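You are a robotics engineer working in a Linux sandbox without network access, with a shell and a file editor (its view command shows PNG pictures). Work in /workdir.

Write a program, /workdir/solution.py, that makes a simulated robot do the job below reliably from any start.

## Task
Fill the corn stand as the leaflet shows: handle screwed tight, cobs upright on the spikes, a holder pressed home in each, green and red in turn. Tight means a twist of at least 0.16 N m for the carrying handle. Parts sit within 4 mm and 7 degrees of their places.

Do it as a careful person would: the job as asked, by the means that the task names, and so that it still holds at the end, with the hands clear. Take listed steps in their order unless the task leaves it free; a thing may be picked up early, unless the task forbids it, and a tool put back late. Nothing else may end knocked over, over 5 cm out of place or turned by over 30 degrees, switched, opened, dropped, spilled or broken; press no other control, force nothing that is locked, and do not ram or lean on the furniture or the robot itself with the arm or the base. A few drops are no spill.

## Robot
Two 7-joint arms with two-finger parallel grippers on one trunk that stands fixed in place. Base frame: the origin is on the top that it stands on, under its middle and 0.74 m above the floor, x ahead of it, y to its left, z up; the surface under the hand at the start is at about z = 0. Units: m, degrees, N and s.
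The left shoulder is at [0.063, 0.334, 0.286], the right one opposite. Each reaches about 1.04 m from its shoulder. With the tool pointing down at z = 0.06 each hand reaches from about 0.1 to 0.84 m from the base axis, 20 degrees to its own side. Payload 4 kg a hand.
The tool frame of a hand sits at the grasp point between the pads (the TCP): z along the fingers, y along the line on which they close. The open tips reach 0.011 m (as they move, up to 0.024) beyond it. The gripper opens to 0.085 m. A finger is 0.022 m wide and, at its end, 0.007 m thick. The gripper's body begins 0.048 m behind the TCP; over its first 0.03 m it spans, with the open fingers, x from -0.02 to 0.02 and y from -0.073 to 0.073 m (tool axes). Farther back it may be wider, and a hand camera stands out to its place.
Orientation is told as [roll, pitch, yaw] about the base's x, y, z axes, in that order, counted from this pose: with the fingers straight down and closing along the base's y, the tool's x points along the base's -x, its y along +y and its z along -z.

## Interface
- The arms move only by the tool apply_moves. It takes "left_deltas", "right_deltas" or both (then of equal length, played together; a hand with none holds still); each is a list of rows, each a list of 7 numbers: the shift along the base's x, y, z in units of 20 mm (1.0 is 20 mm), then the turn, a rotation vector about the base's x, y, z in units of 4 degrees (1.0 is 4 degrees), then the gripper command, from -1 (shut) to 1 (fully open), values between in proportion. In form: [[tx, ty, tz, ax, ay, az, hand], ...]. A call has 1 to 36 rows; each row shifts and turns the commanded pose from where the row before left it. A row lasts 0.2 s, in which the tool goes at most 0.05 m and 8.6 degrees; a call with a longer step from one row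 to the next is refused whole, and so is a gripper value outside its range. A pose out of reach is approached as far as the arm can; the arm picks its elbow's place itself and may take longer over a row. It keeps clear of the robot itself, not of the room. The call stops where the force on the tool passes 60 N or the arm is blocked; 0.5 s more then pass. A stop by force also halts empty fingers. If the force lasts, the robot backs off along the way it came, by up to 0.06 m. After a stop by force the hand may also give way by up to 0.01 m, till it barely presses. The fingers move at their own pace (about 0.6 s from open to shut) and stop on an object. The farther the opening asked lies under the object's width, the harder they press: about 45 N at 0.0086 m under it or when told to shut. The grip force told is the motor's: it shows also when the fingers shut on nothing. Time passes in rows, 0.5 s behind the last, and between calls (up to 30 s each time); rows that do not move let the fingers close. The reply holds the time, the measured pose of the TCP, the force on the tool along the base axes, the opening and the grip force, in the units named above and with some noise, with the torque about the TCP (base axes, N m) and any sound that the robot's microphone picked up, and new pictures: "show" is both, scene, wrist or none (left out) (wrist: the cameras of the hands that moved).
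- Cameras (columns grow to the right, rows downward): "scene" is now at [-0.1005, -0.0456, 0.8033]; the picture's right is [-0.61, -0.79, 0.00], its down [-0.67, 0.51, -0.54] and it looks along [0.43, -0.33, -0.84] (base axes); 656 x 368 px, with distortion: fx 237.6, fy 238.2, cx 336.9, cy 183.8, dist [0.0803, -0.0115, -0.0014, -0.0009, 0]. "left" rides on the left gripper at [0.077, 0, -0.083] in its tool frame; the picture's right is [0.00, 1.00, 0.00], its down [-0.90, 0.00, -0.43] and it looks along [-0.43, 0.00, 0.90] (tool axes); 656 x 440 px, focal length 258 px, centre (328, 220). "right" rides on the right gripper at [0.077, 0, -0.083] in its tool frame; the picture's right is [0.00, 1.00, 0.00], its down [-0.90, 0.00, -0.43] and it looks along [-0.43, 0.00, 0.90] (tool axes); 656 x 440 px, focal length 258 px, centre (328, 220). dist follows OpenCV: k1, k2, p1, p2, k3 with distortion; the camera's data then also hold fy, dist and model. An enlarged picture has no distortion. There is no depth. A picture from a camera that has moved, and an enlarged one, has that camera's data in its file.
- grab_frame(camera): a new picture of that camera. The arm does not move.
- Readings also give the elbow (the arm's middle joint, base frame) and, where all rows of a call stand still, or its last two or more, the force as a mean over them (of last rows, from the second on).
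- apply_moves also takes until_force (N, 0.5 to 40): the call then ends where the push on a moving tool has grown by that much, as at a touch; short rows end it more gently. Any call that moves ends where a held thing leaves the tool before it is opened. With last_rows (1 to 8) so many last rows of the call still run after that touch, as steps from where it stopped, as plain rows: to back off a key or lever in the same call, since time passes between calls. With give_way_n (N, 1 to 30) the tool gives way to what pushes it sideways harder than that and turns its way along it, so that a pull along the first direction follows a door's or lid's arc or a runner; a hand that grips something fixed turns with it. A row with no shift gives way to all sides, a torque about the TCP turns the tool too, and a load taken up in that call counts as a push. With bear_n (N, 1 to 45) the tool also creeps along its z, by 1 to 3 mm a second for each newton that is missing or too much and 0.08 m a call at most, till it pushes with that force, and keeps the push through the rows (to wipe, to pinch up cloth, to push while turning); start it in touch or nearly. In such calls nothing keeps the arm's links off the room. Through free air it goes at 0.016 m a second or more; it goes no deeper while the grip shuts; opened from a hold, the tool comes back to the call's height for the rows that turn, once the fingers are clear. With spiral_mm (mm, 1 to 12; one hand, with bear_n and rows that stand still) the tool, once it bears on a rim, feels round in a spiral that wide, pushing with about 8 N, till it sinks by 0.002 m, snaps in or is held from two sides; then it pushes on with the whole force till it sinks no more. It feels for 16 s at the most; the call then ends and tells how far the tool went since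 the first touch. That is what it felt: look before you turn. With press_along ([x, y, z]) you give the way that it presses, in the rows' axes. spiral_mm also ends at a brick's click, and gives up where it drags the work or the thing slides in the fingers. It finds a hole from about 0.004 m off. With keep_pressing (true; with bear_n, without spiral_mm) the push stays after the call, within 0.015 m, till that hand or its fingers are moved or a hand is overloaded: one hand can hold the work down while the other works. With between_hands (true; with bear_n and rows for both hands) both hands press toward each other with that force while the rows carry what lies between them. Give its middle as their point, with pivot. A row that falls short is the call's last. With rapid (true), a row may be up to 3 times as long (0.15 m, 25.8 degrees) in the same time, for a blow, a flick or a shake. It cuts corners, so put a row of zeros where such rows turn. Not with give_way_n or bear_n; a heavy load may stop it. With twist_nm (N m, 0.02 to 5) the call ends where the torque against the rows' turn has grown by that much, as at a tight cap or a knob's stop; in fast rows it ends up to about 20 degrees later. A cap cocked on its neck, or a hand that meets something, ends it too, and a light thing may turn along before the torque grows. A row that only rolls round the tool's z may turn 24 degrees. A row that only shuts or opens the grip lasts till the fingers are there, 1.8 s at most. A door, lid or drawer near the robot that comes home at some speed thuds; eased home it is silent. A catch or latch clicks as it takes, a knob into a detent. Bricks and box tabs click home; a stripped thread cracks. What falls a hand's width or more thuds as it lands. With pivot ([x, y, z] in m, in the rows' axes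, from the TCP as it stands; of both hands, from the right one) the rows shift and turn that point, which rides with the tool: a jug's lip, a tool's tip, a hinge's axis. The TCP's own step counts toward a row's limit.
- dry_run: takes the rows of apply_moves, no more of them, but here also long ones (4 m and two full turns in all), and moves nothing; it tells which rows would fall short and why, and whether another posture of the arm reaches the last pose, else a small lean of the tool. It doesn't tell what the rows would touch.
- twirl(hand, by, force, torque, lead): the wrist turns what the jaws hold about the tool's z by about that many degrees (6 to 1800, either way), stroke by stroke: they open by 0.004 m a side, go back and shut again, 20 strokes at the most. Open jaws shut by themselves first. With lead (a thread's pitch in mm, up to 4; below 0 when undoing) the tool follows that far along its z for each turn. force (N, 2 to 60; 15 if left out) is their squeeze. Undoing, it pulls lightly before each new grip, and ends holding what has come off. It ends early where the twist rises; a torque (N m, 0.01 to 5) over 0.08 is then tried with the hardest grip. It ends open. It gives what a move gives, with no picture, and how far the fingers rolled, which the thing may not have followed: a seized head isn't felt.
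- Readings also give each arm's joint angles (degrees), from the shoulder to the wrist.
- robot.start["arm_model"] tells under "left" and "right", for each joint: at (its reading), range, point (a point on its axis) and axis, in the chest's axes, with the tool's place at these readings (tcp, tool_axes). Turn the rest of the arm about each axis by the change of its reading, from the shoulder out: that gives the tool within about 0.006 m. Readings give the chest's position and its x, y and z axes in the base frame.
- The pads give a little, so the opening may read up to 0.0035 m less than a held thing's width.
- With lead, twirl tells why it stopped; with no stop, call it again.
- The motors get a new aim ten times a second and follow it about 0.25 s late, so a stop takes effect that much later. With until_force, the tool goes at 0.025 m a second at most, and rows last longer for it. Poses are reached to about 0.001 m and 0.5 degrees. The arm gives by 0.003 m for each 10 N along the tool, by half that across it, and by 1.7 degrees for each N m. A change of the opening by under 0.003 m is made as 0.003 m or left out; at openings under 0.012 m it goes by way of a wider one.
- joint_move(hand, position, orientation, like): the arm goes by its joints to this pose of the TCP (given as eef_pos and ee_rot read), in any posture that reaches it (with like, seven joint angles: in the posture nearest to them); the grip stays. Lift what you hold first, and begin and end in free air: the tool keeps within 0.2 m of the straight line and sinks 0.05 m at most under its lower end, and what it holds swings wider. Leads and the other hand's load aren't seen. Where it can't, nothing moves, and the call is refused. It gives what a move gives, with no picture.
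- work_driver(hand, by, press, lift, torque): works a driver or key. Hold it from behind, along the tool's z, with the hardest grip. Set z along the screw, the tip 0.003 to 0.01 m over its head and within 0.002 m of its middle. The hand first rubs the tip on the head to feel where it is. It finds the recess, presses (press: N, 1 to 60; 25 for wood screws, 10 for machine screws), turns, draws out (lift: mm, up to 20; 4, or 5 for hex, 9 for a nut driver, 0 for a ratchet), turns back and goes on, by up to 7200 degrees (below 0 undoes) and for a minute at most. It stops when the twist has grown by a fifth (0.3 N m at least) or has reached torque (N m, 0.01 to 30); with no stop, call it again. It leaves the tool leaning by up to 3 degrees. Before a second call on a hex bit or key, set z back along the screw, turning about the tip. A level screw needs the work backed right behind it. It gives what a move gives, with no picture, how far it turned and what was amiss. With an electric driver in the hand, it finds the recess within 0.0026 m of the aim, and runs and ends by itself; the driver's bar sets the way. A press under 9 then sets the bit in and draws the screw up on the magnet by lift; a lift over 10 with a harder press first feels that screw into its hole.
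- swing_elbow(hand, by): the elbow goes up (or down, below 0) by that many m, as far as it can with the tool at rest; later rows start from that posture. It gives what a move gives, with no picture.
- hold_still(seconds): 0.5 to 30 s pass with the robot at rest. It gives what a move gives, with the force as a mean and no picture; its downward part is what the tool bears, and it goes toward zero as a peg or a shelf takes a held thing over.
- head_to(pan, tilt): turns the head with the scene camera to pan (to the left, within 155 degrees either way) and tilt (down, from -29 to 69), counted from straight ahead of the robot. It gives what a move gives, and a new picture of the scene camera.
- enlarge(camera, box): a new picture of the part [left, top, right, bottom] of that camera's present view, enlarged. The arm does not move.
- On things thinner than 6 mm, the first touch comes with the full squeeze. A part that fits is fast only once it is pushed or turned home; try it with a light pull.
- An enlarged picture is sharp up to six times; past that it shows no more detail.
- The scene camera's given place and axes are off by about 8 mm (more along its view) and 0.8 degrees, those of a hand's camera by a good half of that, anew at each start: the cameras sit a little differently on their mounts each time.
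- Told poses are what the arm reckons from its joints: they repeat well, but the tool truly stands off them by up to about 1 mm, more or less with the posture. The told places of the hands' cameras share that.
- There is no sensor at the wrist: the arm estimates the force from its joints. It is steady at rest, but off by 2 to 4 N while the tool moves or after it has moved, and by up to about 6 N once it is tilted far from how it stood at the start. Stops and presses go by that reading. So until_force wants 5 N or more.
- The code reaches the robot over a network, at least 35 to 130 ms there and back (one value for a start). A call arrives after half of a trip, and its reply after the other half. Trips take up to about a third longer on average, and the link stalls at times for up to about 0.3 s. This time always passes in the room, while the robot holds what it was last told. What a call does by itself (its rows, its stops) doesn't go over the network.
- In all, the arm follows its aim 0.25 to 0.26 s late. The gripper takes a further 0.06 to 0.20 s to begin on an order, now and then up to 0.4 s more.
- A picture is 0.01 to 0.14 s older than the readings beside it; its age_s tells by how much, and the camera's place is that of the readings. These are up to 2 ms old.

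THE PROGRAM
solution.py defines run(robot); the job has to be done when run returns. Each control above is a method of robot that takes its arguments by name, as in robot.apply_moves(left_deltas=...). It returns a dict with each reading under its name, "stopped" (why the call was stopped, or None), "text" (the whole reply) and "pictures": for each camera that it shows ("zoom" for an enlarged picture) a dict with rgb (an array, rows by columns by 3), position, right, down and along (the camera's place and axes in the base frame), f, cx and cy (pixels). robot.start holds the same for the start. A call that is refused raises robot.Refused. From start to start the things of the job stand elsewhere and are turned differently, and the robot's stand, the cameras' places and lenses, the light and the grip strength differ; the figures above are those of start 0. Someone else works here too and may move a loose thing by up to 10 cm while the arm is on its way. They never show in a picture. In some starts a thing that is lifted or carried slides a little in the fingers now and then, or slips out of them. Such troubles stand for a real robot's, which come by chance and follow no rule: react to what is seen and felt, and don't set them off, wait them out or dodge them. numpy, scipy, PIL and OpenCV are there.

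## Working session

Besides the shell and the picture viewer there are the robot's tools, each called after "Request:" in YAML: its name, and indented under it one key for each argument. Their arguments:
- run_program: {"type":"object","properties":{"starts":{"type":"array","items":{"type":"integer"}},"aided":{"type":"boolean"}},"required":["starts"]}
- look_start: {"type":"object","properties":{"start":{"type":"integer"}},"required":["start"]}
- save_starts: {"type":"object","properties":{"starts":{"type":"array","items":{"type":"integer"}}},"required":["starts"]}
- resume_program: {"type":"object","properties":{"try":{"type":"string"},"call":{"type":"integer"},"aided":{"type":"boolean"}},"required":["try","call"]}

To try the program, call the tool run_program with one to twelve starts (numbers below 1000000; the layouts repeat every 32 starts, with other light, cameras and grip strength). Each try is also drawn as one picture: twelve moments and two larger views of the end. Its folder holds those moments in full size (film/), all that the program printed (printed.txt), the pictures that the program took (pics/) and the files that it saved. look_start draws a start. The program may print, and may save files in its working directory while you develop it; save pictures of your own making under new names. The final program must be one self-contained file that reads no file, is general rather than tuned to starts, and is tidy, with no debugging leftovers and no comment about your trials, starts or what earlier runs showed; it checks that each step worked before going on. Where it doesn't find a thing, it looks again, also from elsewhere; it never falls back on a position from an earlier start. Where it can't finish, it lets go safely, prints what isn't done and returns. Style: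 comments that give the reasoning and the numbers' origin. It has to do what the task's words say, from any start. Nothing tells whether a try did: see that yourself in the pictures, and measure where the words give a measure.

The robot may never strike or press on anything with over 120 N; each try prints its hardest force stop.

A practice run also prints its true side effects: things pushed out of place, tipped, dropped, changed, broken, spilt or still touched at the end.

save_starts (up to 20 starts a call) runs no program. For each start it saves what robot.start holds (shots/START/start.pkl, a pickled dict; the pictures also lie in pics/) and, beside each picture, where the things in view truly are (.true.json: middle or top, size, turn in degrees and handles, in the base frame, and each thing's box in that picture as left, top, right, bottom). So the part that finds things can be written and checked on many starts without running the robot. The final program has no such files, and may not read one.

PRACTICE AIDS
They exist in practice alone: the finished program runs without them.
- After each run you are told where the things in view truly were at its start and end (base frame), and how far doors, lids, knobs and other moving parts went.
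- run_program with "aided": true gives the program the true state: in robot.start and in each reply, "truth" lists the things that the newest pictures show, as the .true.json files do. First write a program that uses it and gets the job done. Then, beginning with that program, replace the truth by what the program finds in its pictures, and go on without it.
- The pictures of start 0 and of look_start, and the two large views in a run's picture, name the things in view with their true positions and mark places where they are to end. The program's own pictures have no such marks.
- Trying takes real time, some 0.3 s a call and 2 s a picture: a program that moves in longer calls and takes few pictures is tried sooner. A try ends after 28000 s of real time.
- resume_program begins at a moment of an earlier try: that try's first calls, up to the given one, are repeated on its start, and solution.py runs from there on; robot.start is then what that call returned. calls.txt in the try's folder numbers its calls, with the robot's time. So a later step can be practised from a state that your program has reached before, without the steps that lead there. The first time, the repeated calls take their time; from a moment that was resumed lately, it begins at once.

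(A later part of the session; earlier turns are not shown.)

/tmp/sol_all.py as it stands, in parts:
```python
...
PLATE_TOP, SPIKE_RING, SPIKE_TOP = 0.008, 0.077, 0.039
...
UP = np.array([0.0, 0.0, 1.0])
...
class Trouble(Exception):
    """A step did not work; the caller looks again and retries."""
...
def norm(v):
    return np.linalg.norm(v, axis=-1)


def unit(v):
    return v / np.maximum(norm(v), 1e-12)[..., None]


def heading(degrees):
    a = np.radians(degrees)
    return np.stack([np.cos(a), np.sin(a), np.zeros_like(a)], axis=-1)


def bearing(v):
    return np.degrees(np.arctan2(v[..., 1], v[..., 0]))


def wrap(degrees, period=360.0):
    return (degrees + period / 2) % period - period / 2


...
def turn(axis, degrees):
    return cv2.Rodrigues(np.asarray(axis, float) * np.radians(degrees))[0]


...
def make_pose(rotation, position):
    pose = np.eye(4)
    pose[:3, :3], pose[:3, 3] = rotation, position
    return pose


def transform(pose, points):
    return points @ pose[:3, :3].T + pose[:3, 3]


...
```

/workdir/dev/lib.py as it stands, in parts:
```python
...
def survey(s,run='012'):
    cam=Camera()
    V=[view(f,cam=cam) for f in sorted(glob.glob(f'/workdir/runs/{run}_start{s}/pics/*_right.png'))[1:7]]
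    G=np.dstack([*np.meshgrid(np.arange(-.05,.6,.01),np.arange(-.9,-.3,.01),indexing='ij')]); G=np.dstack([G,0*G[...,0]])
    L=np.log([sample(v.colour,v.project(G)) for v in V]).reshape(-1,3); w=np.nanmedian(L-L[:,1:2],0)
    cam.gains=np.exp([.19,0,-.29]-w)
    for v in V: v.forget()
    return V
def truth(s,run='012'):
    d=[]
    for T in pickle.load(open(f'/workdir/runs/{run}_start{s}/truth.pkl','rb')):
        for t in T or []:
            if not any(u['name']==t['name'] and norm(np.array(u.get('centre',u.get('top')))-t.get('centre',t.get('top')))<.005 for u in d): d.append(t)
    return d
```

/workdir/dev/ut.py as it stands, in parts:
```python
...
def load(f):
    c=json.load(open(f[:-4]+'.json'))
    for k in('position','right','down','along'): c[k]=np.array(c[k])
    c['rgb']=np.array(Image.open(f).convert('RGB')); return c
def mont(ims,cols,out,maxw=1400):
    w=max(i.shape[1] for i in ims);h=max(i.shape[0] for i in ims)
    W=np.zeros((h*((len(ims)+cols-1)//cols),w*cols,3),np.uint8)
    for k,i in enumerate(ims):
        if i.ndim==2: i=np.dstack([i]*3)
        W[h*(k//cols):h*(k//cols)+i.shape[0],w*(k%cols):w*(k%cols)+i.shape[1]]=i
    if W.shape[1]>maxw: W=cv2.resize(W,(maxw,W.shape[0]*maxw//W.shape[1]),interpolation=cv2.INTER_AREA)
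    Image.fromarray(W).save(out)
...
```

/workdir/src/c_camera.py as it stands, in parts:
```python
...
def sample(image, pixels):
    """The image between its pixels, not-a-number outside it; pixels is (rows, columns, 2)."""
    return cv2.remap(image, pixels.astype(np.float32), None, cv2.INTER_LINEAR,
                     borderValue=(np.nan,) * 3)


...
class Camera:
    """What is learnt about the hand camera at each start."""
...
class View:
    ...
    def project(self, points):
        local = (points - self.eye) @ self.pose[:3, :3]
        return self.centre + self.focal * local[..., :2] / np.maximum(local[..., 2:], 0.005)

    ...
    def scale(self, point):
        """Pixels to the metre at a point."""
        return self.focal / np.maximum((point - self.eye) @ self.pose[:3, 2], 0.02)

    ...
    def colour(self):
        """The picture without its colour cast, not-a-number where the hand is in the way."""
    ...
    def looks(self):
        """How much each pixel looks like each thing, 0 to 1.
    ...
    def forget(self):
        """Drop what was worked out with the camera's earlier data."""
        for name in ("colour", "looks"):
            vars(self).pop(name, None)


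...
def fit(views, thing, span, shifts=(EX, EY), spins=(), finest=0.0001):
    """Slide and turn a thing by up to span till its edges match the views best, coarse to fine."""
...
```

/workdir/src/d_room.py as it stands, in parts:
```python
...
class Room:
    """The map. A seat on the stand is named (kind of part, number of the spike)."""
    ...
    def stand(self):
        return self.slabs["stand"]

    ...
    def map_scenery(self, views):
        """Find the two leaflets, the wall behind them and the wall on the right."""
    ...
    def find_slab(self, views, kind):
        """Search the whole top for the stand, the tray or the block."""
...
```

Request:
run_program:
  starts: [32,34,37,38,39,40,41,46,47,62]
  aided: true

```text
start 32: the program ran to its end; ended at 54 s after 29 calls; force stops 0; side effects: none; picture: runs/013_start32/film.png
truly, at the start (base frame, m): corn stand middle [0.338, -0.382, 0.02], turned -5.0 degrees; corn cob middle [0.192, -0.054, 0.038], turned -88.0 degrees; corn cob middle [0.194, -0.122, 0.038], turned -48.0 degrees; corn cob middle [0.197, -0.19, 0.038], turned -8.0 degrees; corn cob middle [0.274, -0.051, 0.038], turned 32.0 degrees; corn cob middle [0.279, -0.187, 0.038], turned 72.0 degrees; corn cob middle [0.356, -0.048, 0.038], turned 112.0 degrees; corn cob middle [0.358, -0.116, 0.038], turned 152.0 degrees; corn cob middle [0.361, -0.184, 0.038], turned -168.0 degrees; carrying handle middle [0.37, -0.61, 0.101], turned 90.0 degrees; green corn holder middle [0.078, -0.517, 0.01], turned -102.0 degrees; green corn holder middle [0.171, -0.395, 0.01], turned -7.0 degrees; green corn holder middle [0.48, -0.603, 0.01], turned -100.0 degrees; green corn holder middle [0.089, -0.445, 0.01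], turned -148.0 degrees; red corn holder middle [0.164, -0.63, 0.01], turned -171.0 degrees; red corn holder middle [0.14, -0.724, 0.01], turned 161.0 degrees
truly, at the end (base frame, m): corn stand middle [0.338, -0.382, 0.02], turned -5.0 degrees; corn cob middle [0.192, -0.054, 0.038], turned -88.0 degrees; corn cob middle [0.194, -0.122, 0.038], turned -48.0 degrees; corn cob middle [0.197, -0.19, 0.038], turned -8.0 degrees; corn cob middle [0.274, -0.051, 0.038], turned 32.0 degrees; corn cob middle [0.279, -0.187, 0.038], turned 72.0 degrees; corn cob middle [0.356, -0.048, 0.038], turned 112.0 degrees; corn cob middle [0.358, -0.116, 0.038], turned 152.0 degrees; corn cob middle [0.361, -0.184, 0.038], turned -168.0 degrees; carrying handle middle [0.37, -0.61, 0.101], turned 90.0 degrees; green corn holder middle [0.078, -0.517, 0.01], turned -102.0 degrees; green corn holder middle [0.171, -0.395, 0.01], turned -7.0 degrees; green corn holder middle [0.48, -0.603, 0.01], turned -100.0 degrees; green corn holder middle [0.089, -0.445, 0.01], turned -148.0 degrees; red corn holder middle [0.164, -0.63, 0.01], turned -171.0 degrees; red corn holder middle [0.14, -0.724, 0.01], turned 161.0 degrees
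t 54.3

start 34: the program ran to its end; ended at 56 s after 29 calls; force stops 0; side effects: none; picture: runs/013_start34/film.png
truly, at the start (base frame, m): corn stand middle [0.31, -0.37, 0.02], turned -90.0 degrees; corn cob middle [0.203, -0.042, 0.038], turned -89.0 degrees; corn cob middle [0.204, -0.11, 0.038], turned -49.0 degrees; corn cob middle [0.206, -0.178, 0.038], turned -9.0 degrees; corn cob middle [0.285, -0.041, 0.038], turned 31.0 degrees; corn cob middle [0.288, -0.177, 0.038], turned 71.0 degrees; corn cob middle [0.367, -0.039, 0.038], turned 111.0 degrees; corn cob middle [0.368, -0.107, 0.038], turned 151.0 degrees; corn cob middle [0.37, -0.175, 0.038], turned -169.0 degrees; carrying handle middle [0.37, -0.61, 0.101], turned 90.0 degrees; green corn holder middle [0.143, -0.463, 0.01], turned -147.0 degrees; green corn holder middle [0.513, -0.568, 0.01], turned -100.0 degrees; green corn holder middle [0.151, -0.686, 0.01], turned -122.0 degrees; green corn holder middle [0.128, -0.556, 0.01], turned -166.0 degrees; red corn holder middle [0.061, -0.519, 0.01], turned -101.0 degrees; red corn holder middle [0.152, -0.392, 0.01], turned 142.0 degrees
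truly, at the end (base frame, m): corn stand middle [0.31, -0.37, 0.02], turned -90.0 degrees; corn cob middle [0.203, -0.042, 0.038], turned -89.0 degrees; corn cob middle [0.204, -0.11, 0.038], turned -49.0 degrees; corn cob middle [0.206, -0.178, 0.038], turned -9.0 degrees; corn cob middle [0.285, -0.041, 0.038], turned 31.0 degrees; corn cob middle [0.288, -0.177, 0.038], turned 71.0 degrees; corn cob middle [0.367, -0.039, 0.038], turned 111.0 degrees; corn cob middle [0.368, -0.107, 0.038], turned 151.0 degrees; corn cob middle [0.37, -0.175, 0.038], turned -169.0 degrees; carrying handle middle [0.37, -0.61, 0.101], turned 90.0 degrees; green corn holder middle [0.513, -0.568, 0.01], turned -100.0 degrees; green corn holder middle [0.151, -0.686, 0.01], turned -122.0 degrees; green corn holder middle [0.128, -0.556, 0.01], turned -166.0 degrees; red corn holder middle [0.061, -0.519, 0.01], turned -101.0 degrees; red corn holder middle [0.465, -0.295, 0.01], turned -88.0 degrees; red corn holder middle [0.267, -0.81, 0.01], turned 8.0 degrees
t 56.3

start 37: the program ran to its end; ended at 58 s after 29 calls; force stops 0; side effects: none; picture: runs/013_start37/film.png
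truly, at the start (base frame, m): corn stand middle [0.09, -0.634, 0.02], turned -90.0 degrees; corn cob middle [0.198, -0.296, 0.038], turned -98.0 degrees; corn cob middle [0.188, -0.364, 0.038], turned -58.0 degrees; corn cob middle [0.279, -0.309, 0.038], turned 22.0 degrees; corn cob middle [0.259, -0.443, 0.038], turned 62.0 degrees; corn cob middle [0.361, -0.321, 0.038], turned 102.0 degrees; corn cob middle [0.351, -0.388, 0.038], turned 142.0 degrees; corn cob middle [0.341, -0.455, 0.038], turned -178.0 degrees; carrying handle middle [0.32, -0.86, 0.101], turned 90.0 degrees; green corn holder middle [0.247, -0.536, 0.01], turned -116.0 degrees; green corn holder middle [0.316, -0.655, 0.01], turned 100.0 degrees; green corn holder middle [0.378, -0.724, 0.01], turned 104.0 degrees; green corn holder middle [0.342, -1.022, 0.01], turned 77.0 degrees; red corn holder middle [0.288, -0.719, 0.01], turned 82.0 degrees; red corn holder middle [0.269, -0.993, 0.01], turned -75.0 degrees; red corn holder middle [0.414, -0.614, 0.01], turned -7.0 degrees
truly, at the end (base frame, m): corn stand middle [0.09, -0.634, 0.02], turned -90.0 degrees; corn cob middle [0.198, -0.296, 0.038], turned -98.0 degrees; corn cob middle [0.188, -0.364, 0.038], turned -58.0 degrees; corn cob middle [0.279, -0.309, 0.038], turned 22.0 degrees; corn cob middle [0.259, -0.443, 0.038], turned 62.0 degrees; corn cob middle [0.361, -0.321, 0.038], turned 102.0 degrees; corn cob middle [0.351, -0.388, 0.038], turned 142.0 degrees; corn cob middle [0.341, -0.455, 0.038], turned -178.0 degrees; carrying handle middle [0.32, -0.86, 0.101], turned 90.0 degrees; green corn holder middle [0.247, -0.536, 0.01], turned -116.0 degrees; green corn holder middle [0.316, -0.655, 0.01], turned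 100.0 degrees; green corn holder middle [0.378, -0.724, 0.01], turned 104.0 degrees; green corn holder middle [0.342, -1.022, 0.01], turned 77.0 degrees; red corn holder middle [0.288, -0.719, 0.01], turned 82.0 degrees; red corn holder middle [0.269, -0.993, 0.01], turned -75.0 degrees; red corn holder middle [0.414, -0.614, 0.01], turned -7.0 degrees
t 58.4

start 38: the program ran to its end; ended at 56 s after 29 calls; force stops 0; side effects: none; picture: runs/013_start38/film.png
truly, at the start (base frame, m): corn stand middle [0.31, -0.57, 0.02], turned -90.0 degrees; corn cob middle [0.219, -0.254, 0.038], turned -90.0 degrees; corn cob middle [0.219, -0.322, 0.038], turned -50.0 degrees; corn cob middle [0.218, -0.39, 0.038], turned -10.0 degrees; corn cob middle [0.301, -0.255, 0.038], turned 30.0 degrees; corn cob middle [0.3, -0.391, 0.038], turned 70.0 degrees; corn cob middle [0.383, -0.255, 0.038], turned 110.0 degrees; corn cob middle [0.383, -0.323, 0.038], turned 150.0 degrees; corn cob middle [0.382, -0.391, 0.038], turned -170.0 degrees; carrying handle middle [0.37, -0.81, 0.101], turned 90.0 degrees; green corn holder middle [0.462, -0.627, 0.01], turned -71.0 degrees; green corn holder middle [0.472, -0.834, 0.01], turned -36.0 degrees; green corn holder middle [0.335, -0.702, 0.01], turned -67.0 degrees; green corn holder middle [0.244, -0.981, 0.01], turned -32.0 degrees; red corn holder middle [0.459, -0.526, 0.01], turned 38.0 degrees; red corn holder middle [0.097, -0.598, 0.01], turned 70.0 degrees
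truly, at the end (base frame, m): corn stand middle [0.31, -0.57, 0.02], turned -90.0 degrees; corn cob middle [0.219, -0.254, 0.038], turned -90.0 degrees; corn cob middle [0.219, -0.322, 0.038], turned -50.0 degrees; corn cob middle [0.218, -0.39, 0.038], turned -10.0 degrees; corn cob middle [0.301, -0.255, 0.038], turned 30.0 degrees; corn cob middle [0.3, -0.391, 0.038], turned 70.0 degrees; corn cob middle [0.383, -0.255, 0.038], turned 110.0 degrees; corn cob middle [0.383, -0.323, 0.038], turned 150.0 degrees; corn cob middle [0.382, -0.391, 0.038], turned -170.0 degrees; carrying handle middle [0.37, -0.81, 0.101], turned 90.0 degrees; green corn holder middle [0.462, -0.627, 0.01], turned -71.0 degrees; green corn holder middle [0.472, -0.834, 0.01], turned -36.0 degrees; green corn holder middle [0.335, -0.702, 0.01], turned -67.0 degrees; green corn holder middle [0.244, -0.981, 0.01], turned -32.0 degrees; red corn holder middle [0.459, -0.526, 0.01], turned 38.0 degrees; red corn holder middle [0.097, -0.598, 0.01], turned 70.0 degrees
t 56.1

start 39: the program ran to its end; ended at 58 s after 29 calls; force stops 0; side effects: none; picture: runs/013_start39/film.png
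truly, at the start (base frame, m): corn stand middle [0.31, -0.57, 0.02], turned -90.0 degrees; corn cob middle [0.274, -0.243, 0.038], turned -92.0 degrees; corn cob middle [0.271, -0.311, 0.038], turned -52.0 degrees; corn cob middle [0.268, -0.379, 0.038], turned -12.0 degrees; corn cob middle [0.356, -0.247, 0.038], turned 28.0 degrees; corn cob middle [0.35, -0.383, 0.038], turned 68.0 degrees; corn cob middle [0.438, -0.25, 0.038], turned 108.0 degrees; corn cob middle [0.435, -0.318, 0.038], turned 148.0 degrees; corn cob middle [0.432, -0.386, 0.038], turned -172.0 degrees; carrying handle middle [0.37, -0.81, 0.101], turned 90.0 degrees; green corn holder middle [0.139, -0.727, 0.01], turned -176.0 degrees; green corn holder middle [0.476, -0.609, 0.01], turned -121.0 degrees; green corn holder middle [0.167, -0.809, 0.01], turned 38.0 degrees; green corn holder middle [0.308, -0.954, 0.01], turned -55.0 degrees; red corn holder middle [0.465, -0.519, 0.01], turned -145.0 degrees; red corn holder middle [0.472, -0.691, 0.01], turned 73.0 degrees
truly, at the end (base frame, m): corn stand middle [0.31, -0.57, 0.02], turned -90.0 degrees; corn cob middle [0.274, -0.243, 0.038], turned -92.0 degrees; corn cob middle [0.271, -0.311, 0.038], turned -52.0 degrees; corn cob middle [0.268, -0.379, 0.038], turned -12.0 degrees; corn cob middle [0.356, -0.247, 0.038], turned 28.0 degrees; corn cob middle [0.35, -0.383, 0.038], turned 68.0 degrees; corn cob middle [0.438, -0.25, 0.038], turned 108.0 degrees; corn cob middle [0.435, -0.318, 0.038], turned 148.0 degrees; corn cob middle [0.432, -0.386, 0.038], turned -172.0 degrees; carrying handle middle [0.37, -0.81, 0.101], turned 90.0 degrees; green corn holder middle [0.139, -0.727, 0.01], turned -176.0 degrees; green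 corn holder middle [0.476, -0.609, 0.01], turned -121.0 degrees; green corn holder middle [0.167, -0.809, 0.01], turned 38.0 degrees; green corn holder middle [0.308, -0.954, 0.01], turned -55.0 degrees; red corn holder middle [0.465, -0.519, 0.01], turned -145.0 degrees; red corn holder middle [0.472, -0.691, 0.01], turned 73.0 degrees
t 57.9

start 40: the program ran to its end; ended at 59 s after 28 calls; force stops 0; side effects: none; picture: runs/013_start40/film.png
truly, at the start (base frame, m): corn stand middle [0.26, -0.37, 0.02], turned -90.0 degrees; corn cob middle [0.16, -0.063, 0.038], turned -89.0 degrees; corn cob middle [0.161, -0.131, 0.038], turned -49.0 degrees; corn cob middle [0.161, -0.199, 0.038], turned -9.0 degrees; corn cob middle [0.242, -0.063, 0.038], turned 31.0 degrees; corn cob middle [0.243, -0.199, 0.038], turned 71.0 degrees; corn cob middle [0.324, -0.062, 0.038], turned 111.0 degrees; corn cob middle [0.325, -0.13, 0.038], turned 151.0 degrees; corn cob middle [0.325, -0.198, 0.038], turned -169.0 degrees; carrying handle middle [0.32, -0.61, 0.101], turned 90.0 degrees; green corn holder middle [0.06, -0.705, 0.01], turned -168.0 degrees; green corn holder middle [0.414, -0.414, 0.01], turned 154.0 degrees; green corn holder middle [0.088, -0.541, 0.01], turned -134.0 degrees; red corn holder middle [0.354, -0.741, 0.01], turned -35.0 degrees; red corn holder middle [0.04, -0.601, 0.01], turned 163.0 degrees; red corn holder middle [0.406, -0.563, 0.01], turned -65.0 degrees
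truly, at the end (base frame, m): corn stand middle [0.26, -0.37, 0.02], turned -90.0 degrees; corn cob middle [0.16, -0.063, 0.038], turned -89.0 degrees; corn cob middle [0.161, -0.131, 0.038], turned -49.0 degrees; corn cob middle [0.161, -0.199, 0.038], turned -9.0 degrees; corn cob middle [0.242, -0.063, 0.038], turned 31.0 degrees; corn cob middle [0.243, -0.199, 0.038], turned 71.0 degrees; corn cob middle [0.324, -0.062, 0.038], turned 111.0 degrees; corn cob middle [0.325, -0.13, 0.038], turned 151.0 degrees; corn cob middle [0.325, -0.198, 0.038], turned -169.0 degrees; carrying handle middle [0.32, -0.61, 0.101], turned 90.0 degrees; green corn holder middle [0.06, -0.705, 0.01], turned -168.0 degrees; green corn holder middle [0.205, -0.587, 0.033], turned 90.0 degrees; green corn holder middle [0.414, -0.414, 0.01], turned 154.0 degrees; green corn holder middle [0.088, -0.541, 0.01], turned -134.0 degrees; red corn holder middle [0.354, -0.741, 0.01], turned -35.0 degrees; red corn holder middle [0.04, -0.601, 0.01], turned 163.0 degrees
none 0
t 59.3

start 41: the program ran to its end; ended at 59 s after 29 calls; force stops 0; side effects: none; picture: runs/013_start41/film.png
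truly, at the start (base frame, m): corn stand middle [0.31, -0.57, 0.02], turned -90.0 degrees; corn cob middle [0.279, -0.267, 0.038], turned -89.0 degrees; corn cob middle [0.28, -0.335, 0.038], turned -49.0 degrees; corn cob middle [0.28, -0.403, 0.038], turned -9.0 degrees; corn cob middle [0.361, -0.266, 0.038], turned 31.0 degrees; corn cob middle [0.362, -0.402, 0.038], turned 71.0 degrees; corn cob middle [0.443, -0.265, 0.038], turned 111.0 degrees; corn cob middle [0.444, -0.333, 0.038], turned 151.0 degrees; corn cob middle [0.444, -0.401, 0.038], turned -169.0 degrees; carrying handle middle [0.363, -0.798, 0.101], turned 87.0 degrees; green corn holder middle [0.472, -0.756, 0.01], turned -43.0 degrees; green corn holder middle [0.141, -0.96, 0.01], turned -51.0 degrees; green corn holder middle [0.065, -0.678, 0.01], turned -92.0 degrees; green corn holder middle [0.464, -0.864, 0.01], turned -63.0 degrees; red corn holder middle [0.481, -0.58, 0.01], turned 64.0 degrees; red corn holder middle [0.482, -0.658, 0.01], turned -101.0 degrees
truly, at the end (base frame, m): corn stand middle [0.31, -0.57, 0.02], turned -90.0 degrees; corn cob middle [0.279, -0.267, 0.038], turned -89.0 degrees; corn cob middle [0.28, -0.335, 0.038], turned -49.0 degrees; corn cob middle [0.28, -0.403, 0.038], turned -9.0 degrees; corn cob middle [0.361, -0.266, 0.038], turned 31.0 degrees; corn cob middle [0.362, -0.402, 0.038], turned 71.0 degrees; corn cob middle [0.443, -0.265, 0.038], turned 111.0 degrees; corn cob middle [0.444, -0.333, 0.038], turned 151.0 degrees; corn cob middle [0.444, -0.401, 0.038], turned -169.0 degrees; carrying handle middle [0.363, -0.798, 0.101], turned 87.0 degrees; green corn holder middle [0.472, -0.756, 0.01], turned -43.0 degrees; green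 corn holder middle [0.141, -0.96, 0.01], turned -51.0 degrees; green corn holder middle [0.065, -0.678, 0.01], turned -92.0 degrees; green corn holder middle [0.464, -0.864, 0.01], turned -63.0 degrees; red corn holder middle [0.481, -0.58, 0.01], turned 64.0 degrees; red corn holder middle [0.482, -0.658, 0.01], turned -101.0 degrees
t 59.3

start 46: the program ran to its end; ended at 59 s after 29 calls; force stops 0; side effects: none; picture: runs/013_start46/film.png
truly, at the start (base frame, m): corn stand middle [0.31, -0.57, 0.02], turned -90.0 degrees; corn cob middle [0.191, -0.255, 0.038], turned -90.0 degrees; corn cob middle [0.192, -0.323, 0.038], turned -50.0 degrees; corn cob middle [0.192, -0.391, 0.038], turned -10.0 degrees; corn cob middle [0.273, -0.254, 0.038], turned 30.0 degrees; corn cob middle [0.274, -0.39, 0.038], turned 70.0 degrees; corn cob middle [0.355, -0.254, 0.038], turned 110.0 degrees; corn cob middle [0.356, -0.322, 0.038], turned 150.0 degrees; corn cob middle [0.356, -0.39, 0.038], turned -170.0 degrees; carrying handle middle [0.343, -0.807, 0.101], turned 88.0 degrees; green corn holder middle [0.368, -0.973, 0.01], turned -150.0 degrees; green corn holder middle [0.264, -0.99, 0.01], turned -179.0 degrees; green corn holder middle [0.129, -0.577, 0.01], turned 177.0 degrees; green corn holder middle [0.463, -0.677, 0.01], turned -15.0 degrees; red corn holder middle [0.071, -0.602, 0.01], turned -143.0 degrees; red corn holder middle [0.093, -0.866, 0.01], turned -16.0 degrees
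truly, at the end (base frame, m): corn stand middle [0.31, -0.57, 0.02], turned -90.0 degrees; corn cob middle [0.191, -0.255, 0.038], turned -90.0 degrees; corn cob middle [0.192, -0.323, 0.038], turned -50.0 degrees; corn cob middle [0.192, -0.391, 0.038], turned -10.0 degrees; corn cob middle [0.273, -0.254, 0.038], turned 30.0 degrees; corn cob middle [0.274, -0.39, 0.038], turned 70.0 degrees; corn cob middle [0.355, -0.254, 0.038], turned 110.0 degrees; corn cob middle [0.356, -0.322, 0.038], turned 150.0 degrees; corn cob middle [0.356, -0.39, 0.038], turned -170.0 degrees; carrying handle middle [0.343, -0.807, 0.101], turned 88.0 degrees; green corn holder middle [0.368, -0.973, 0.01], turned -150.0 degrees; green corn holder middle [0.264, -0.99, 0.01], turned -179.0 degrees; green corn holder middle [0.129, -0.577, 0.01], turned 177.0 degrees; green corn holder middle [0.463, -0.677, 0.01], turned -15.0 degrees; red corn holder middle [0.071, -0.602, 0.01], turned -143.0 degrees; red corn holder middle [0.093, -0.866, 0.01], turned -16.0 degrees
t 59.0

start 47: the program ran to its end; ended at 58 s after 29 calls; force stops 0; side effects: none; picture: runs/013_start47/film.png
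truly, at the start (base frame, m): corn stand middle [0.31, -0.37, 0.02], turned -90.0 degrees; corn cob middle [0.252, -0.049, 0.038], turned -95.0 degrees; corn cob middle [0.245, -0.117, 0.038], turned -55.0 degrees; corn cob middle [0.239, -0.184, 0.038], turned -15.0 degrees; corn cob middle [0.333, -0.057, 0.038], turned 25.0 degrees; corn cob middle [0.32, -0.192, 0.038], turned 65.0 degrees; corn cob middle [0.415, -0.065, 0.038], turned 105.0 degrees; corn cob middle [0.408, -0.132, 0.038], turned 145.0 degrees; corn cob middle [0.402, -0.2, 0.038], turned -175.0 degrees; carrying handle middle [0.37, -0.61, 0.101], turned 90.0 degrees; green corn holder middle [0.139, -0.537, 0.01], turned -39.0 degrees; green corn holder middle [0.478, -0.423, 0.01], turned -90.0 degrees; green corn holder middle [0.198, -0.617, 0.01], turned 78.0 degrees; green corn holder middle [0.124, -0.647, 0.01], turned -94.0 degrees; red corn holder middle [0.494, -0.676, 0.01], turned -79.0 degrees; red corn holder middle [0.214, -0.674, 0.01], turned -156.0 degrees
truly, at the end (base frame, m): corn stand middle [0.31, -0.37, 0.02], turned -90.0 degrees; corn cob middle [0.252, -0.049, 0.038], turned -95.0 degrees; corn cob middle [0.245, -0.117, 0.038], turned -55.0 degrees; corn cob middle [0.239, -0.184, 0.038], turned -15.0 degrees; corn cob middle [0.333, -0.057, 0.038], turned 25.0 degrees; corn cob middle [0.32, -0.192, 0.038], turned 65.0 degrees; corn cob middle [0.415, -0.065, 0.038], turned 105.0 degrees; corn cob middle [0.408, -0.132, 0.038], turned 145.0 degrees; corn cob middle [0.402, -0.2, 0.038], turned -175.0 degrees; carrying handle middle [0.37, -0.61, 0.101], turned 90.0 degrees; green corn holder middle [0.139, -0.537, 0.01], turned -39.0 degrees; green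 corn holder middle [0.478, -0.423, 0.01], turned -90.0 degrees; green corn holder middle [0.198, -0.617, 0.01], turned 78.0 degrees; green corn holder middle [0.124, -0.647, 0.01], turned -94.0 degrees; red corn holder middle [0.494, -0.676, 0.01], turned -79.0 degrees; red corn holder middle [0.214, -0.674, 0.01], turned -156.0 degrees
t 57.4

start 62: the program ran to its end; ended at 59 s after 29 calls; force stops 0; side effects: none; picture: runs/013_start62/film.png
truly, at the start (base frame, m): corn stand middle [0.31, -0.37, 0.02], turned -90.0 degrees; corn cob middle [0.278, -0.055, 0.038], turned -87.0 degrees; corn cob middle [0.282, -0.123, 0.038], turned -47.0 degrees; corn cob middle [0.286, -0.191, 0.038], turned -7.0 degrees; corn cob middle [0.36, -0.05, 0.038], turned 33.0 degrees; corn cob middle [0.367, -0.186, 0.038], turned 73.0 degrees; corn cob middle [0.442, -0.046, 0.038], turned 113.0 degrees; corn cob middle [0.445, -0.114, 0.038], turned 153.0 degrees; corn cob middle [0.449, -0.182, 0.038], turned -167.0 degrees; carrying handle middle [0.37, -0.61, 0.101], turned 90.0 degrees; green corn holder middle [0.042, -0.489, 0.01], turned 172.0 degrees; green corn holder middle [0.152, -0.478, 0.01], turned 127.0 degrees; green corn holder middle [0.458, -0.587, 0.01], turned 66.0 degrees; green corn holder middle [0.463, -0.733, 0.01], turned -116.0 degrees; red corn holder middle [0.134, -0.402, 0.01], turned -106.0 degrees; red corn holder middle [0.256, -0.633, 0.033], turned 54.0 degrees
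truly, at the end (base frame, m): corn stand middle [0.31, -0.37, 0.02], turned -90.0 degrees; corn cob middle [0.278, -0.055, 0.038], turned -87.0 degrees; corn cob middle [0.282, -0.123, 0.038], turned -47.0 degrees; corn cob middle [0.286, -0.191, 0.038], turned -7.0 degrees; corn cob middle [0.36, -0.05, 0.038], turned 33.0 degrees; corn cob middle [0.367, -0.186, 0.038], turned 73.0 degrees; corn cob middle [0.442, -0.046, 0.038], turned 113.0 degrees; corn cob middle [0.445, -0.114, 0.038], turned 153.0 degrees; corn cob middle [0.449, -0.182, 0.038], turned -167.0 degrees; carrying handle middle [0.37, -0.61, 0.101], turned 90.0 degrees; green corn holder middle [0.042, -0.489, 0.01], turned 172.0 degrees; green corn holder middle [0.458, -0.587, 0.01], turned 66.0 degrees; green corn holder middle [0.463, -0.733, 0.01], turned -116.0 degrees; red corn holder middle [0.256, -0.633, 0.033], turned 54.0 degrees; red corn holder middle [0.391, -0.505, 0.01], turned -121.0 degrees; red corn holder middle [0.082, -0.685, 0.01], turned 175.0 degrees
t 59.2
```

```bash
cd /workdir && cat >> src/d_room.py <<'EOF'
def glint(view, points):
    """How much each point of a grid shines out of its surroundings, as a spike's flat tip does."""
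    size = 0.0008 * view.scale(points.mean(axis=(0, 1)))
    near, wide = (cv2.GaussianBlur(view.colour[..., 1], (0, 0), k * size) for k in (0.8, 2.0))
    return np.nan_to_num(sample(np.log(near / wide), view.project(points)))


def calibrate(views, stand):
    """Find the camera's mount, with the stand's place, from where several views show the spikes.

    Gives the mount, the stand and the typical miss that is left (m).
    """
    tips = SPIKE_RING * heading(np.arange(8) * 45.0) + SPIKE_TOP * UP
    patch = np.moveaxis(np.mgrid[-0.005:0.005:0.0001, -0.005:0.005:0.0001, 0:1], 0, -1)[:, :, 0]
    sightings = []
    for view in views:
        # The rim takes up most of a view's error, which leaves each tip close to its place.
        local = fit([view], stand, 0.03)
        for tip in tips:
            points = transform(local.pose, tip) + patch
            shine = glint(view, points)
            if shine.max() > 0.1:
                ray = unit(points.reshape(-1, 3)[shine.argmax()] - view.eye)
                sightings.append((view.told, ray @ view.pose[:3, :3], tip))
    if len(sightings) < 16:
        raise Trouble("the spikes don't show")
    told, rays, targets = map(np.array, zip(*sightings))

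    def unpack(x):
        return (make_pose(cv2.Rodrigues(x[3:6])[0], x[:3]),
                stand.pose @ make_pose(turn(UP, x[8]), [x[6], x[7], 0.0]))

    def misses(x):
        mount, pose = unpack(x)
        eyes = told @ mount
        return np.cross(transform(pose, targets) - eyes[:, :3, 3],
                        np.einsum("nij,nj->ni", eyes[:, :3, :3], rays))

    # A sighting is good to 0.3 mm; the mount is said to be off by some 5 mm and half a degree.
    spread = np.repeat([0.005, 0.008], 3)
    x = least_squares(lambda x: np.append(misses(x) / 0.0003, x[:6] / spread), np.zeros(9),
                      loss="soft_l1", x_scale="jac").x
    mount, pose = unpack(x)
    return mount, replace(stand, pose=pose), np.median(norm(misses(x)))


EOF
cat > dev/t_cal.py <<'EOF'
from t_survey import *
SC=[32,34,37,38,39,40,41,46,47,62]
def allviews(s,run,cam):
    L=pickle.load(open(f'../runs/{run}_start{s}/log.pkl','rb'))
    fs=[f for f in sorted(glob.glob(f'../runs/{run}_start{s}/pics/*.png'),key=lambda f:int(f.split('/')[-1].split('_')[0])) if '/000_' not in f]
    out=[]
    for l,f in zip(L,fs):
        v=view(f,l['opening'],cam); v.tool=l['tool']; v.tag=l['tag']; v.truth=l['truth']; v.log=l; v.file=f; out.append(v)
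    return out
if __name__=='__main__':
  ims=[];C={}
  for s in SC:
    V=survey(s,'013'); cam=V[0].camera; A=allviews(s,'013',cam); T=truth(s,'013'); Z=[v for v in A if v.tag=='stand']
    R=Room(np.array([.06,-.33,.286])); R.map_scenery(V); st=R.find_slab(V,'stand')
    ang=np.arange(0,360,.25); sc=0
    for v in Z:
        l=fit([v],st,.03); g=glint(v,l.middle+SPIKE_TOP*UP+heading(ang)[None]*(SPIKE_RING+np.arange(-2,3)*.001)[:,None,None]).max(0); sc=sc+g.reshape(8,-1).sum(0)
    yaw=wrap(ang[sc.argmax()],45); st.pose=st.pose@make_pose(turn(UP,yaw),[0,0,0])
    M,st2,res=calibrate(Z,st); cam.mount=M
    for v in A: v.forget()
    M,st2,res2=calibrate(Z,st2); cam.mount=M
    t=[t for t in T if t['name']=='corn stand'][0]
    print(s,(M[:3,3]*1000).round(1),Rotation.from_matrix(M[:3,:3]).as_rotvec(degrees=True).round(2),'res %.2f %.2f'%(res*1000,res2*1000),((st2.middle-t['centre'])[:2]*1000).round(1),yaw,round(bearing(st2.pose[:3,0]),1),t['yaw'],'rim',[round(norm(fit([v],st2,.005).middle-st2.middle)*1000,1).item() for v in Z])
    C[s]=(cam.mount,cam.gains,st2.pose)
    v=A[0]; P=transform(v.tool,np.array([[.011,y,z] for z in np.arange(.025,-.035,-.00025) for y in np.r_[np.arange(-.06,-.035,.00025),np.arange(.035,.06,.00025)]])).reshape(240,-1,3)
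    im=cv2.remap(v.rgb,v.project(P).astype(np.float32),None,cv2.INTER_CUBIC); im[56,::3]=im[::3,70]=im[::3,130]=(0,255,255); ims.append(im)
  pickle.dump(C,open('cal013.pkl','wb')); mont(ims,5,'/tmp/a.png')
EOF
cd dev; python3 t_cal.py
```

```text
32 [ 0.8 -3.5 -0.5] [-0.   -0.09 -0.34] res 0.18 0.19 [0.8 0.4] -5.5 -4.4 -5.0 rim [1.7, 2.4, 1.8, 1.8, 3.9, 4.2]
34 [-1.4 -3.2  2.3] [ 0.03 -0.57  0.6 ] res 0.28 0.28 [ 0.2 -0.3] 0.0 -0.7 -90.0 rim [1.8, 3.2, 1.8, 1.5, 4.3, 3.6]
37 [ 0.2 -7.4  5.6] [-0.07 -0.37  0.16] res 0.21 0.21 [-0.2  0.6] -0.75 0.1 -90.0 rim [1.6, 4.4, 2.0, 1.0, 1.0, 1.0]
38 [-7.9 -0.4  5.1] [-0.12 -0.24 -0.88] res 0.19 0.18 [ 0.2 -0. ] -0.5 0.2 -90.0 rim [1.4, 1.8, 1.7, 1.5, 1.2, 1.1]
39 [-4.7 -1.7  4.6] [-0.38 -0.03  0.01] res 0.25 0.26 [ 0.6 -0.1] 0.25 0.2 -90.0 rim [1.8, 1.3, 1.5, 1.7, 1.1, 2.1]
40 [-2.7 -0.5  7.3] [ 0.16 -0.43 -0.1 ] res 0.23 0.22 [-0.  -0.1] 1.25 0.0 -90.0 rim [0.8, 4.1, 4.3, 4.2, 3.7]
41 [-4.3  0.2  6.9] [-0.12 -0.05 -0.22] res 0.24 0.22 [0.  0.3] 1.5 0.6 -90.0 rim [1.4, 1.8, 1.4, 1.2, 1.0, 1.2]
46 [-4.7  0.2 -1.8] [-0.46 -0.3   0.53] res 0.31 0.29 [ 0.6 -0.7] -1.0 -0.3 -90.0 rim [2.0, 1.5, 1.6, 1.2, 1.8, 2.3]
47 [ 0.5 -5.6 16.4] [-0.23  0.05 -0.35] res 1.76 0.22 [0.3 0.2] -1.25 0.3 -90.0 rim [1.1, 3.8, 1.0, 1.4, 3.8, 4.2]
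62 [-0.2 -1.1  6.4] [ 0.36 -0.43  0.62] res 0.22 0.23 [ 0.1 -0.6] -0.5 -1.1 -90.0 rim [1.7, 3.7, 1.7, 1.2, 4.6, 3.7]
```

View /tmp/a.png

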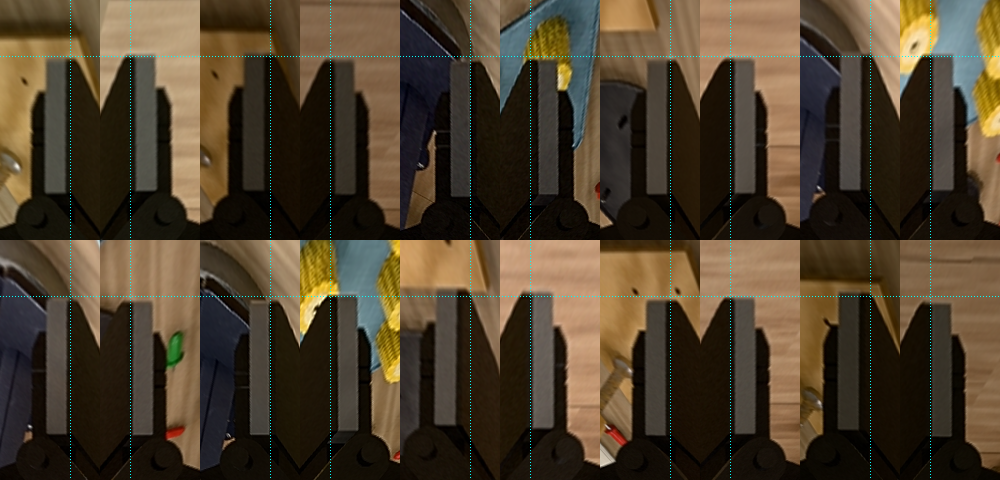

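```bash
cd /workdir/dev && cat > t_cal2.py <<'EOF'
from t_cal import *
C=pickle.load(open('cal013.pkl','rb'))
D=[];ims=[]
patch = np.moveaxis(np.mgrid[-0.003:0.003:0.00005, -0.003:0.003:0.00005, 0:1], 0, -1)[:, :, 0]
for s in SC:
    cam=Camera(); cam.mount,cam.gains,P=C[s]; Z=[v for v in allviews(s,'013',cam) if v.tag=='stand']; S=[]
    for v in Z:
        for k in range(8):
            pts=transform(P,SPIKE_RING*heading(45.*k)+SPIKE_TOP*UP)+patch; g=glint(v,pts)
            if g.max()>.15:
                w=np.maximum(g-.6*g.max(),0); p=(pts*w[...,None]).sum((0,1))/w.sum()
                S.append((v.told,unit(p-v.eye)@v.pose[:3,:3],heading(45.*k)))
    D.append((P,*map(np.array,zip(*S)))); print(s,len(S),end='; ')
    if s in(32,47):
        for v in Z[2:5]:
            a=np.arange(0,360,.5); r=np.arange(.095,.125,.0002)
            im=cv2.remap(v.rgb,v.project(P[:3,3]+r[:,None,None]*heading(a)[None]+.014*UP).astype(np.float32),None,cv2.INTER_CUBIC); im=(255*(im/255)**.6).astype(np.uint8); im[75,::4]=(0,255,255)
            lk=np.nan_to_num(sample(v.looks['stand'],v.project(P[:3,3]+r[:,None,None]*heading(a)[None]+.014*UP)))
            ims+=[im,(lk*255).astype(np.uint8)]; print(bearing(v.eye-P[:3,3]).round(),(v.eye-P[:3,3]).round(2))
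mont(ims,2,'/tmp/a.png',1500)
def res(x,ring,top,fs,d):
    P,told,rays,h=d
    eyes=told@make_pose(cv2.Rodrigues(x[3:6])[0],x[:3]); pose=P@make_pose(turn(UP,x[8]),[x[6],x[7],0])
    return np.cross(transform(pose,ring*h+top*UP)-eyes[:,:3,3],np.einsum('nij,nj->ni',eyes[:,:3,:3],unit(rays*[1,1,fs]))).ravel()
for ring in(.0755,.076,.0765,.077):
  for top in(.038,.039,.04):
    o=[least_squares(lambda x:np.append(res(x,ring,top,1,d)/.0003,x[:6]/np.repeat([.005,.008],3)),np.zeros(9),loss='soft_l1',x_scale='jac') for d in D]
    print(ring,top,round(sum(a.cost for a in o)),(np.mean([a.x[:6] for a in o],0)*1000).round(1))
EOF
python3 t_cal2.py
```

```text
32 48; -41.0 [ 0.   -0.    0.36]
160.0 [-0.02  0.01  0.36]
32.0 [0.08 0.05 0.33]
34 48; 37 48; 38 48; 39 48; 40 40; 41 48; 46 48; 47 48; -142.0 [-0.01 -0.01  0.34]
167.0 [-0.03  0.01  0.34]
34.0 [0.06 0.04 0.31]
62 48; 0.0755 0.038 166 [-2.4 -4.  11.9 -0.9 -4.4  0.4]
0.0755 0.039 285 [-2.3 -4.1 10.8 -2.  -4.6  0.5]
0.0755 0.04 507 [-2.3 -4.3  9.7 -3.6 -4.8  0.7]
0.076 0.038 149 [-2.4 -3.4 10.  -0.8 -4.4  0.3]
0.076 0.039 232 [-2.3 -3.5  9.  -1.8 -4.6  0.4]
0.076 0.04 434 [-2.3 -3.7  7.9 -3.3 -4.9  0.6]
0.0765 0.038 145 [-2.4 -2.9  8.2 -0.8 -4.5  0.3]
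0.0765 0.039 189 [-2.3 -2.9  7.1 -1.6 -4.6  0.4]
0.0765 0.04 367 [-2.3 -3.1  6.  -3.  -4.9  0.5]
0.077 0.038 154 [-2.4 -2.4  6.3 -0.7 -4.5  0.3]
0.077 0.039 156 [-2.4 -2.4  5.3 -1.5 -4.6  0.4]
0.077 0.04 306 [-2.3 -2.5  4.2 -2.7 -4.9  0.4]
```

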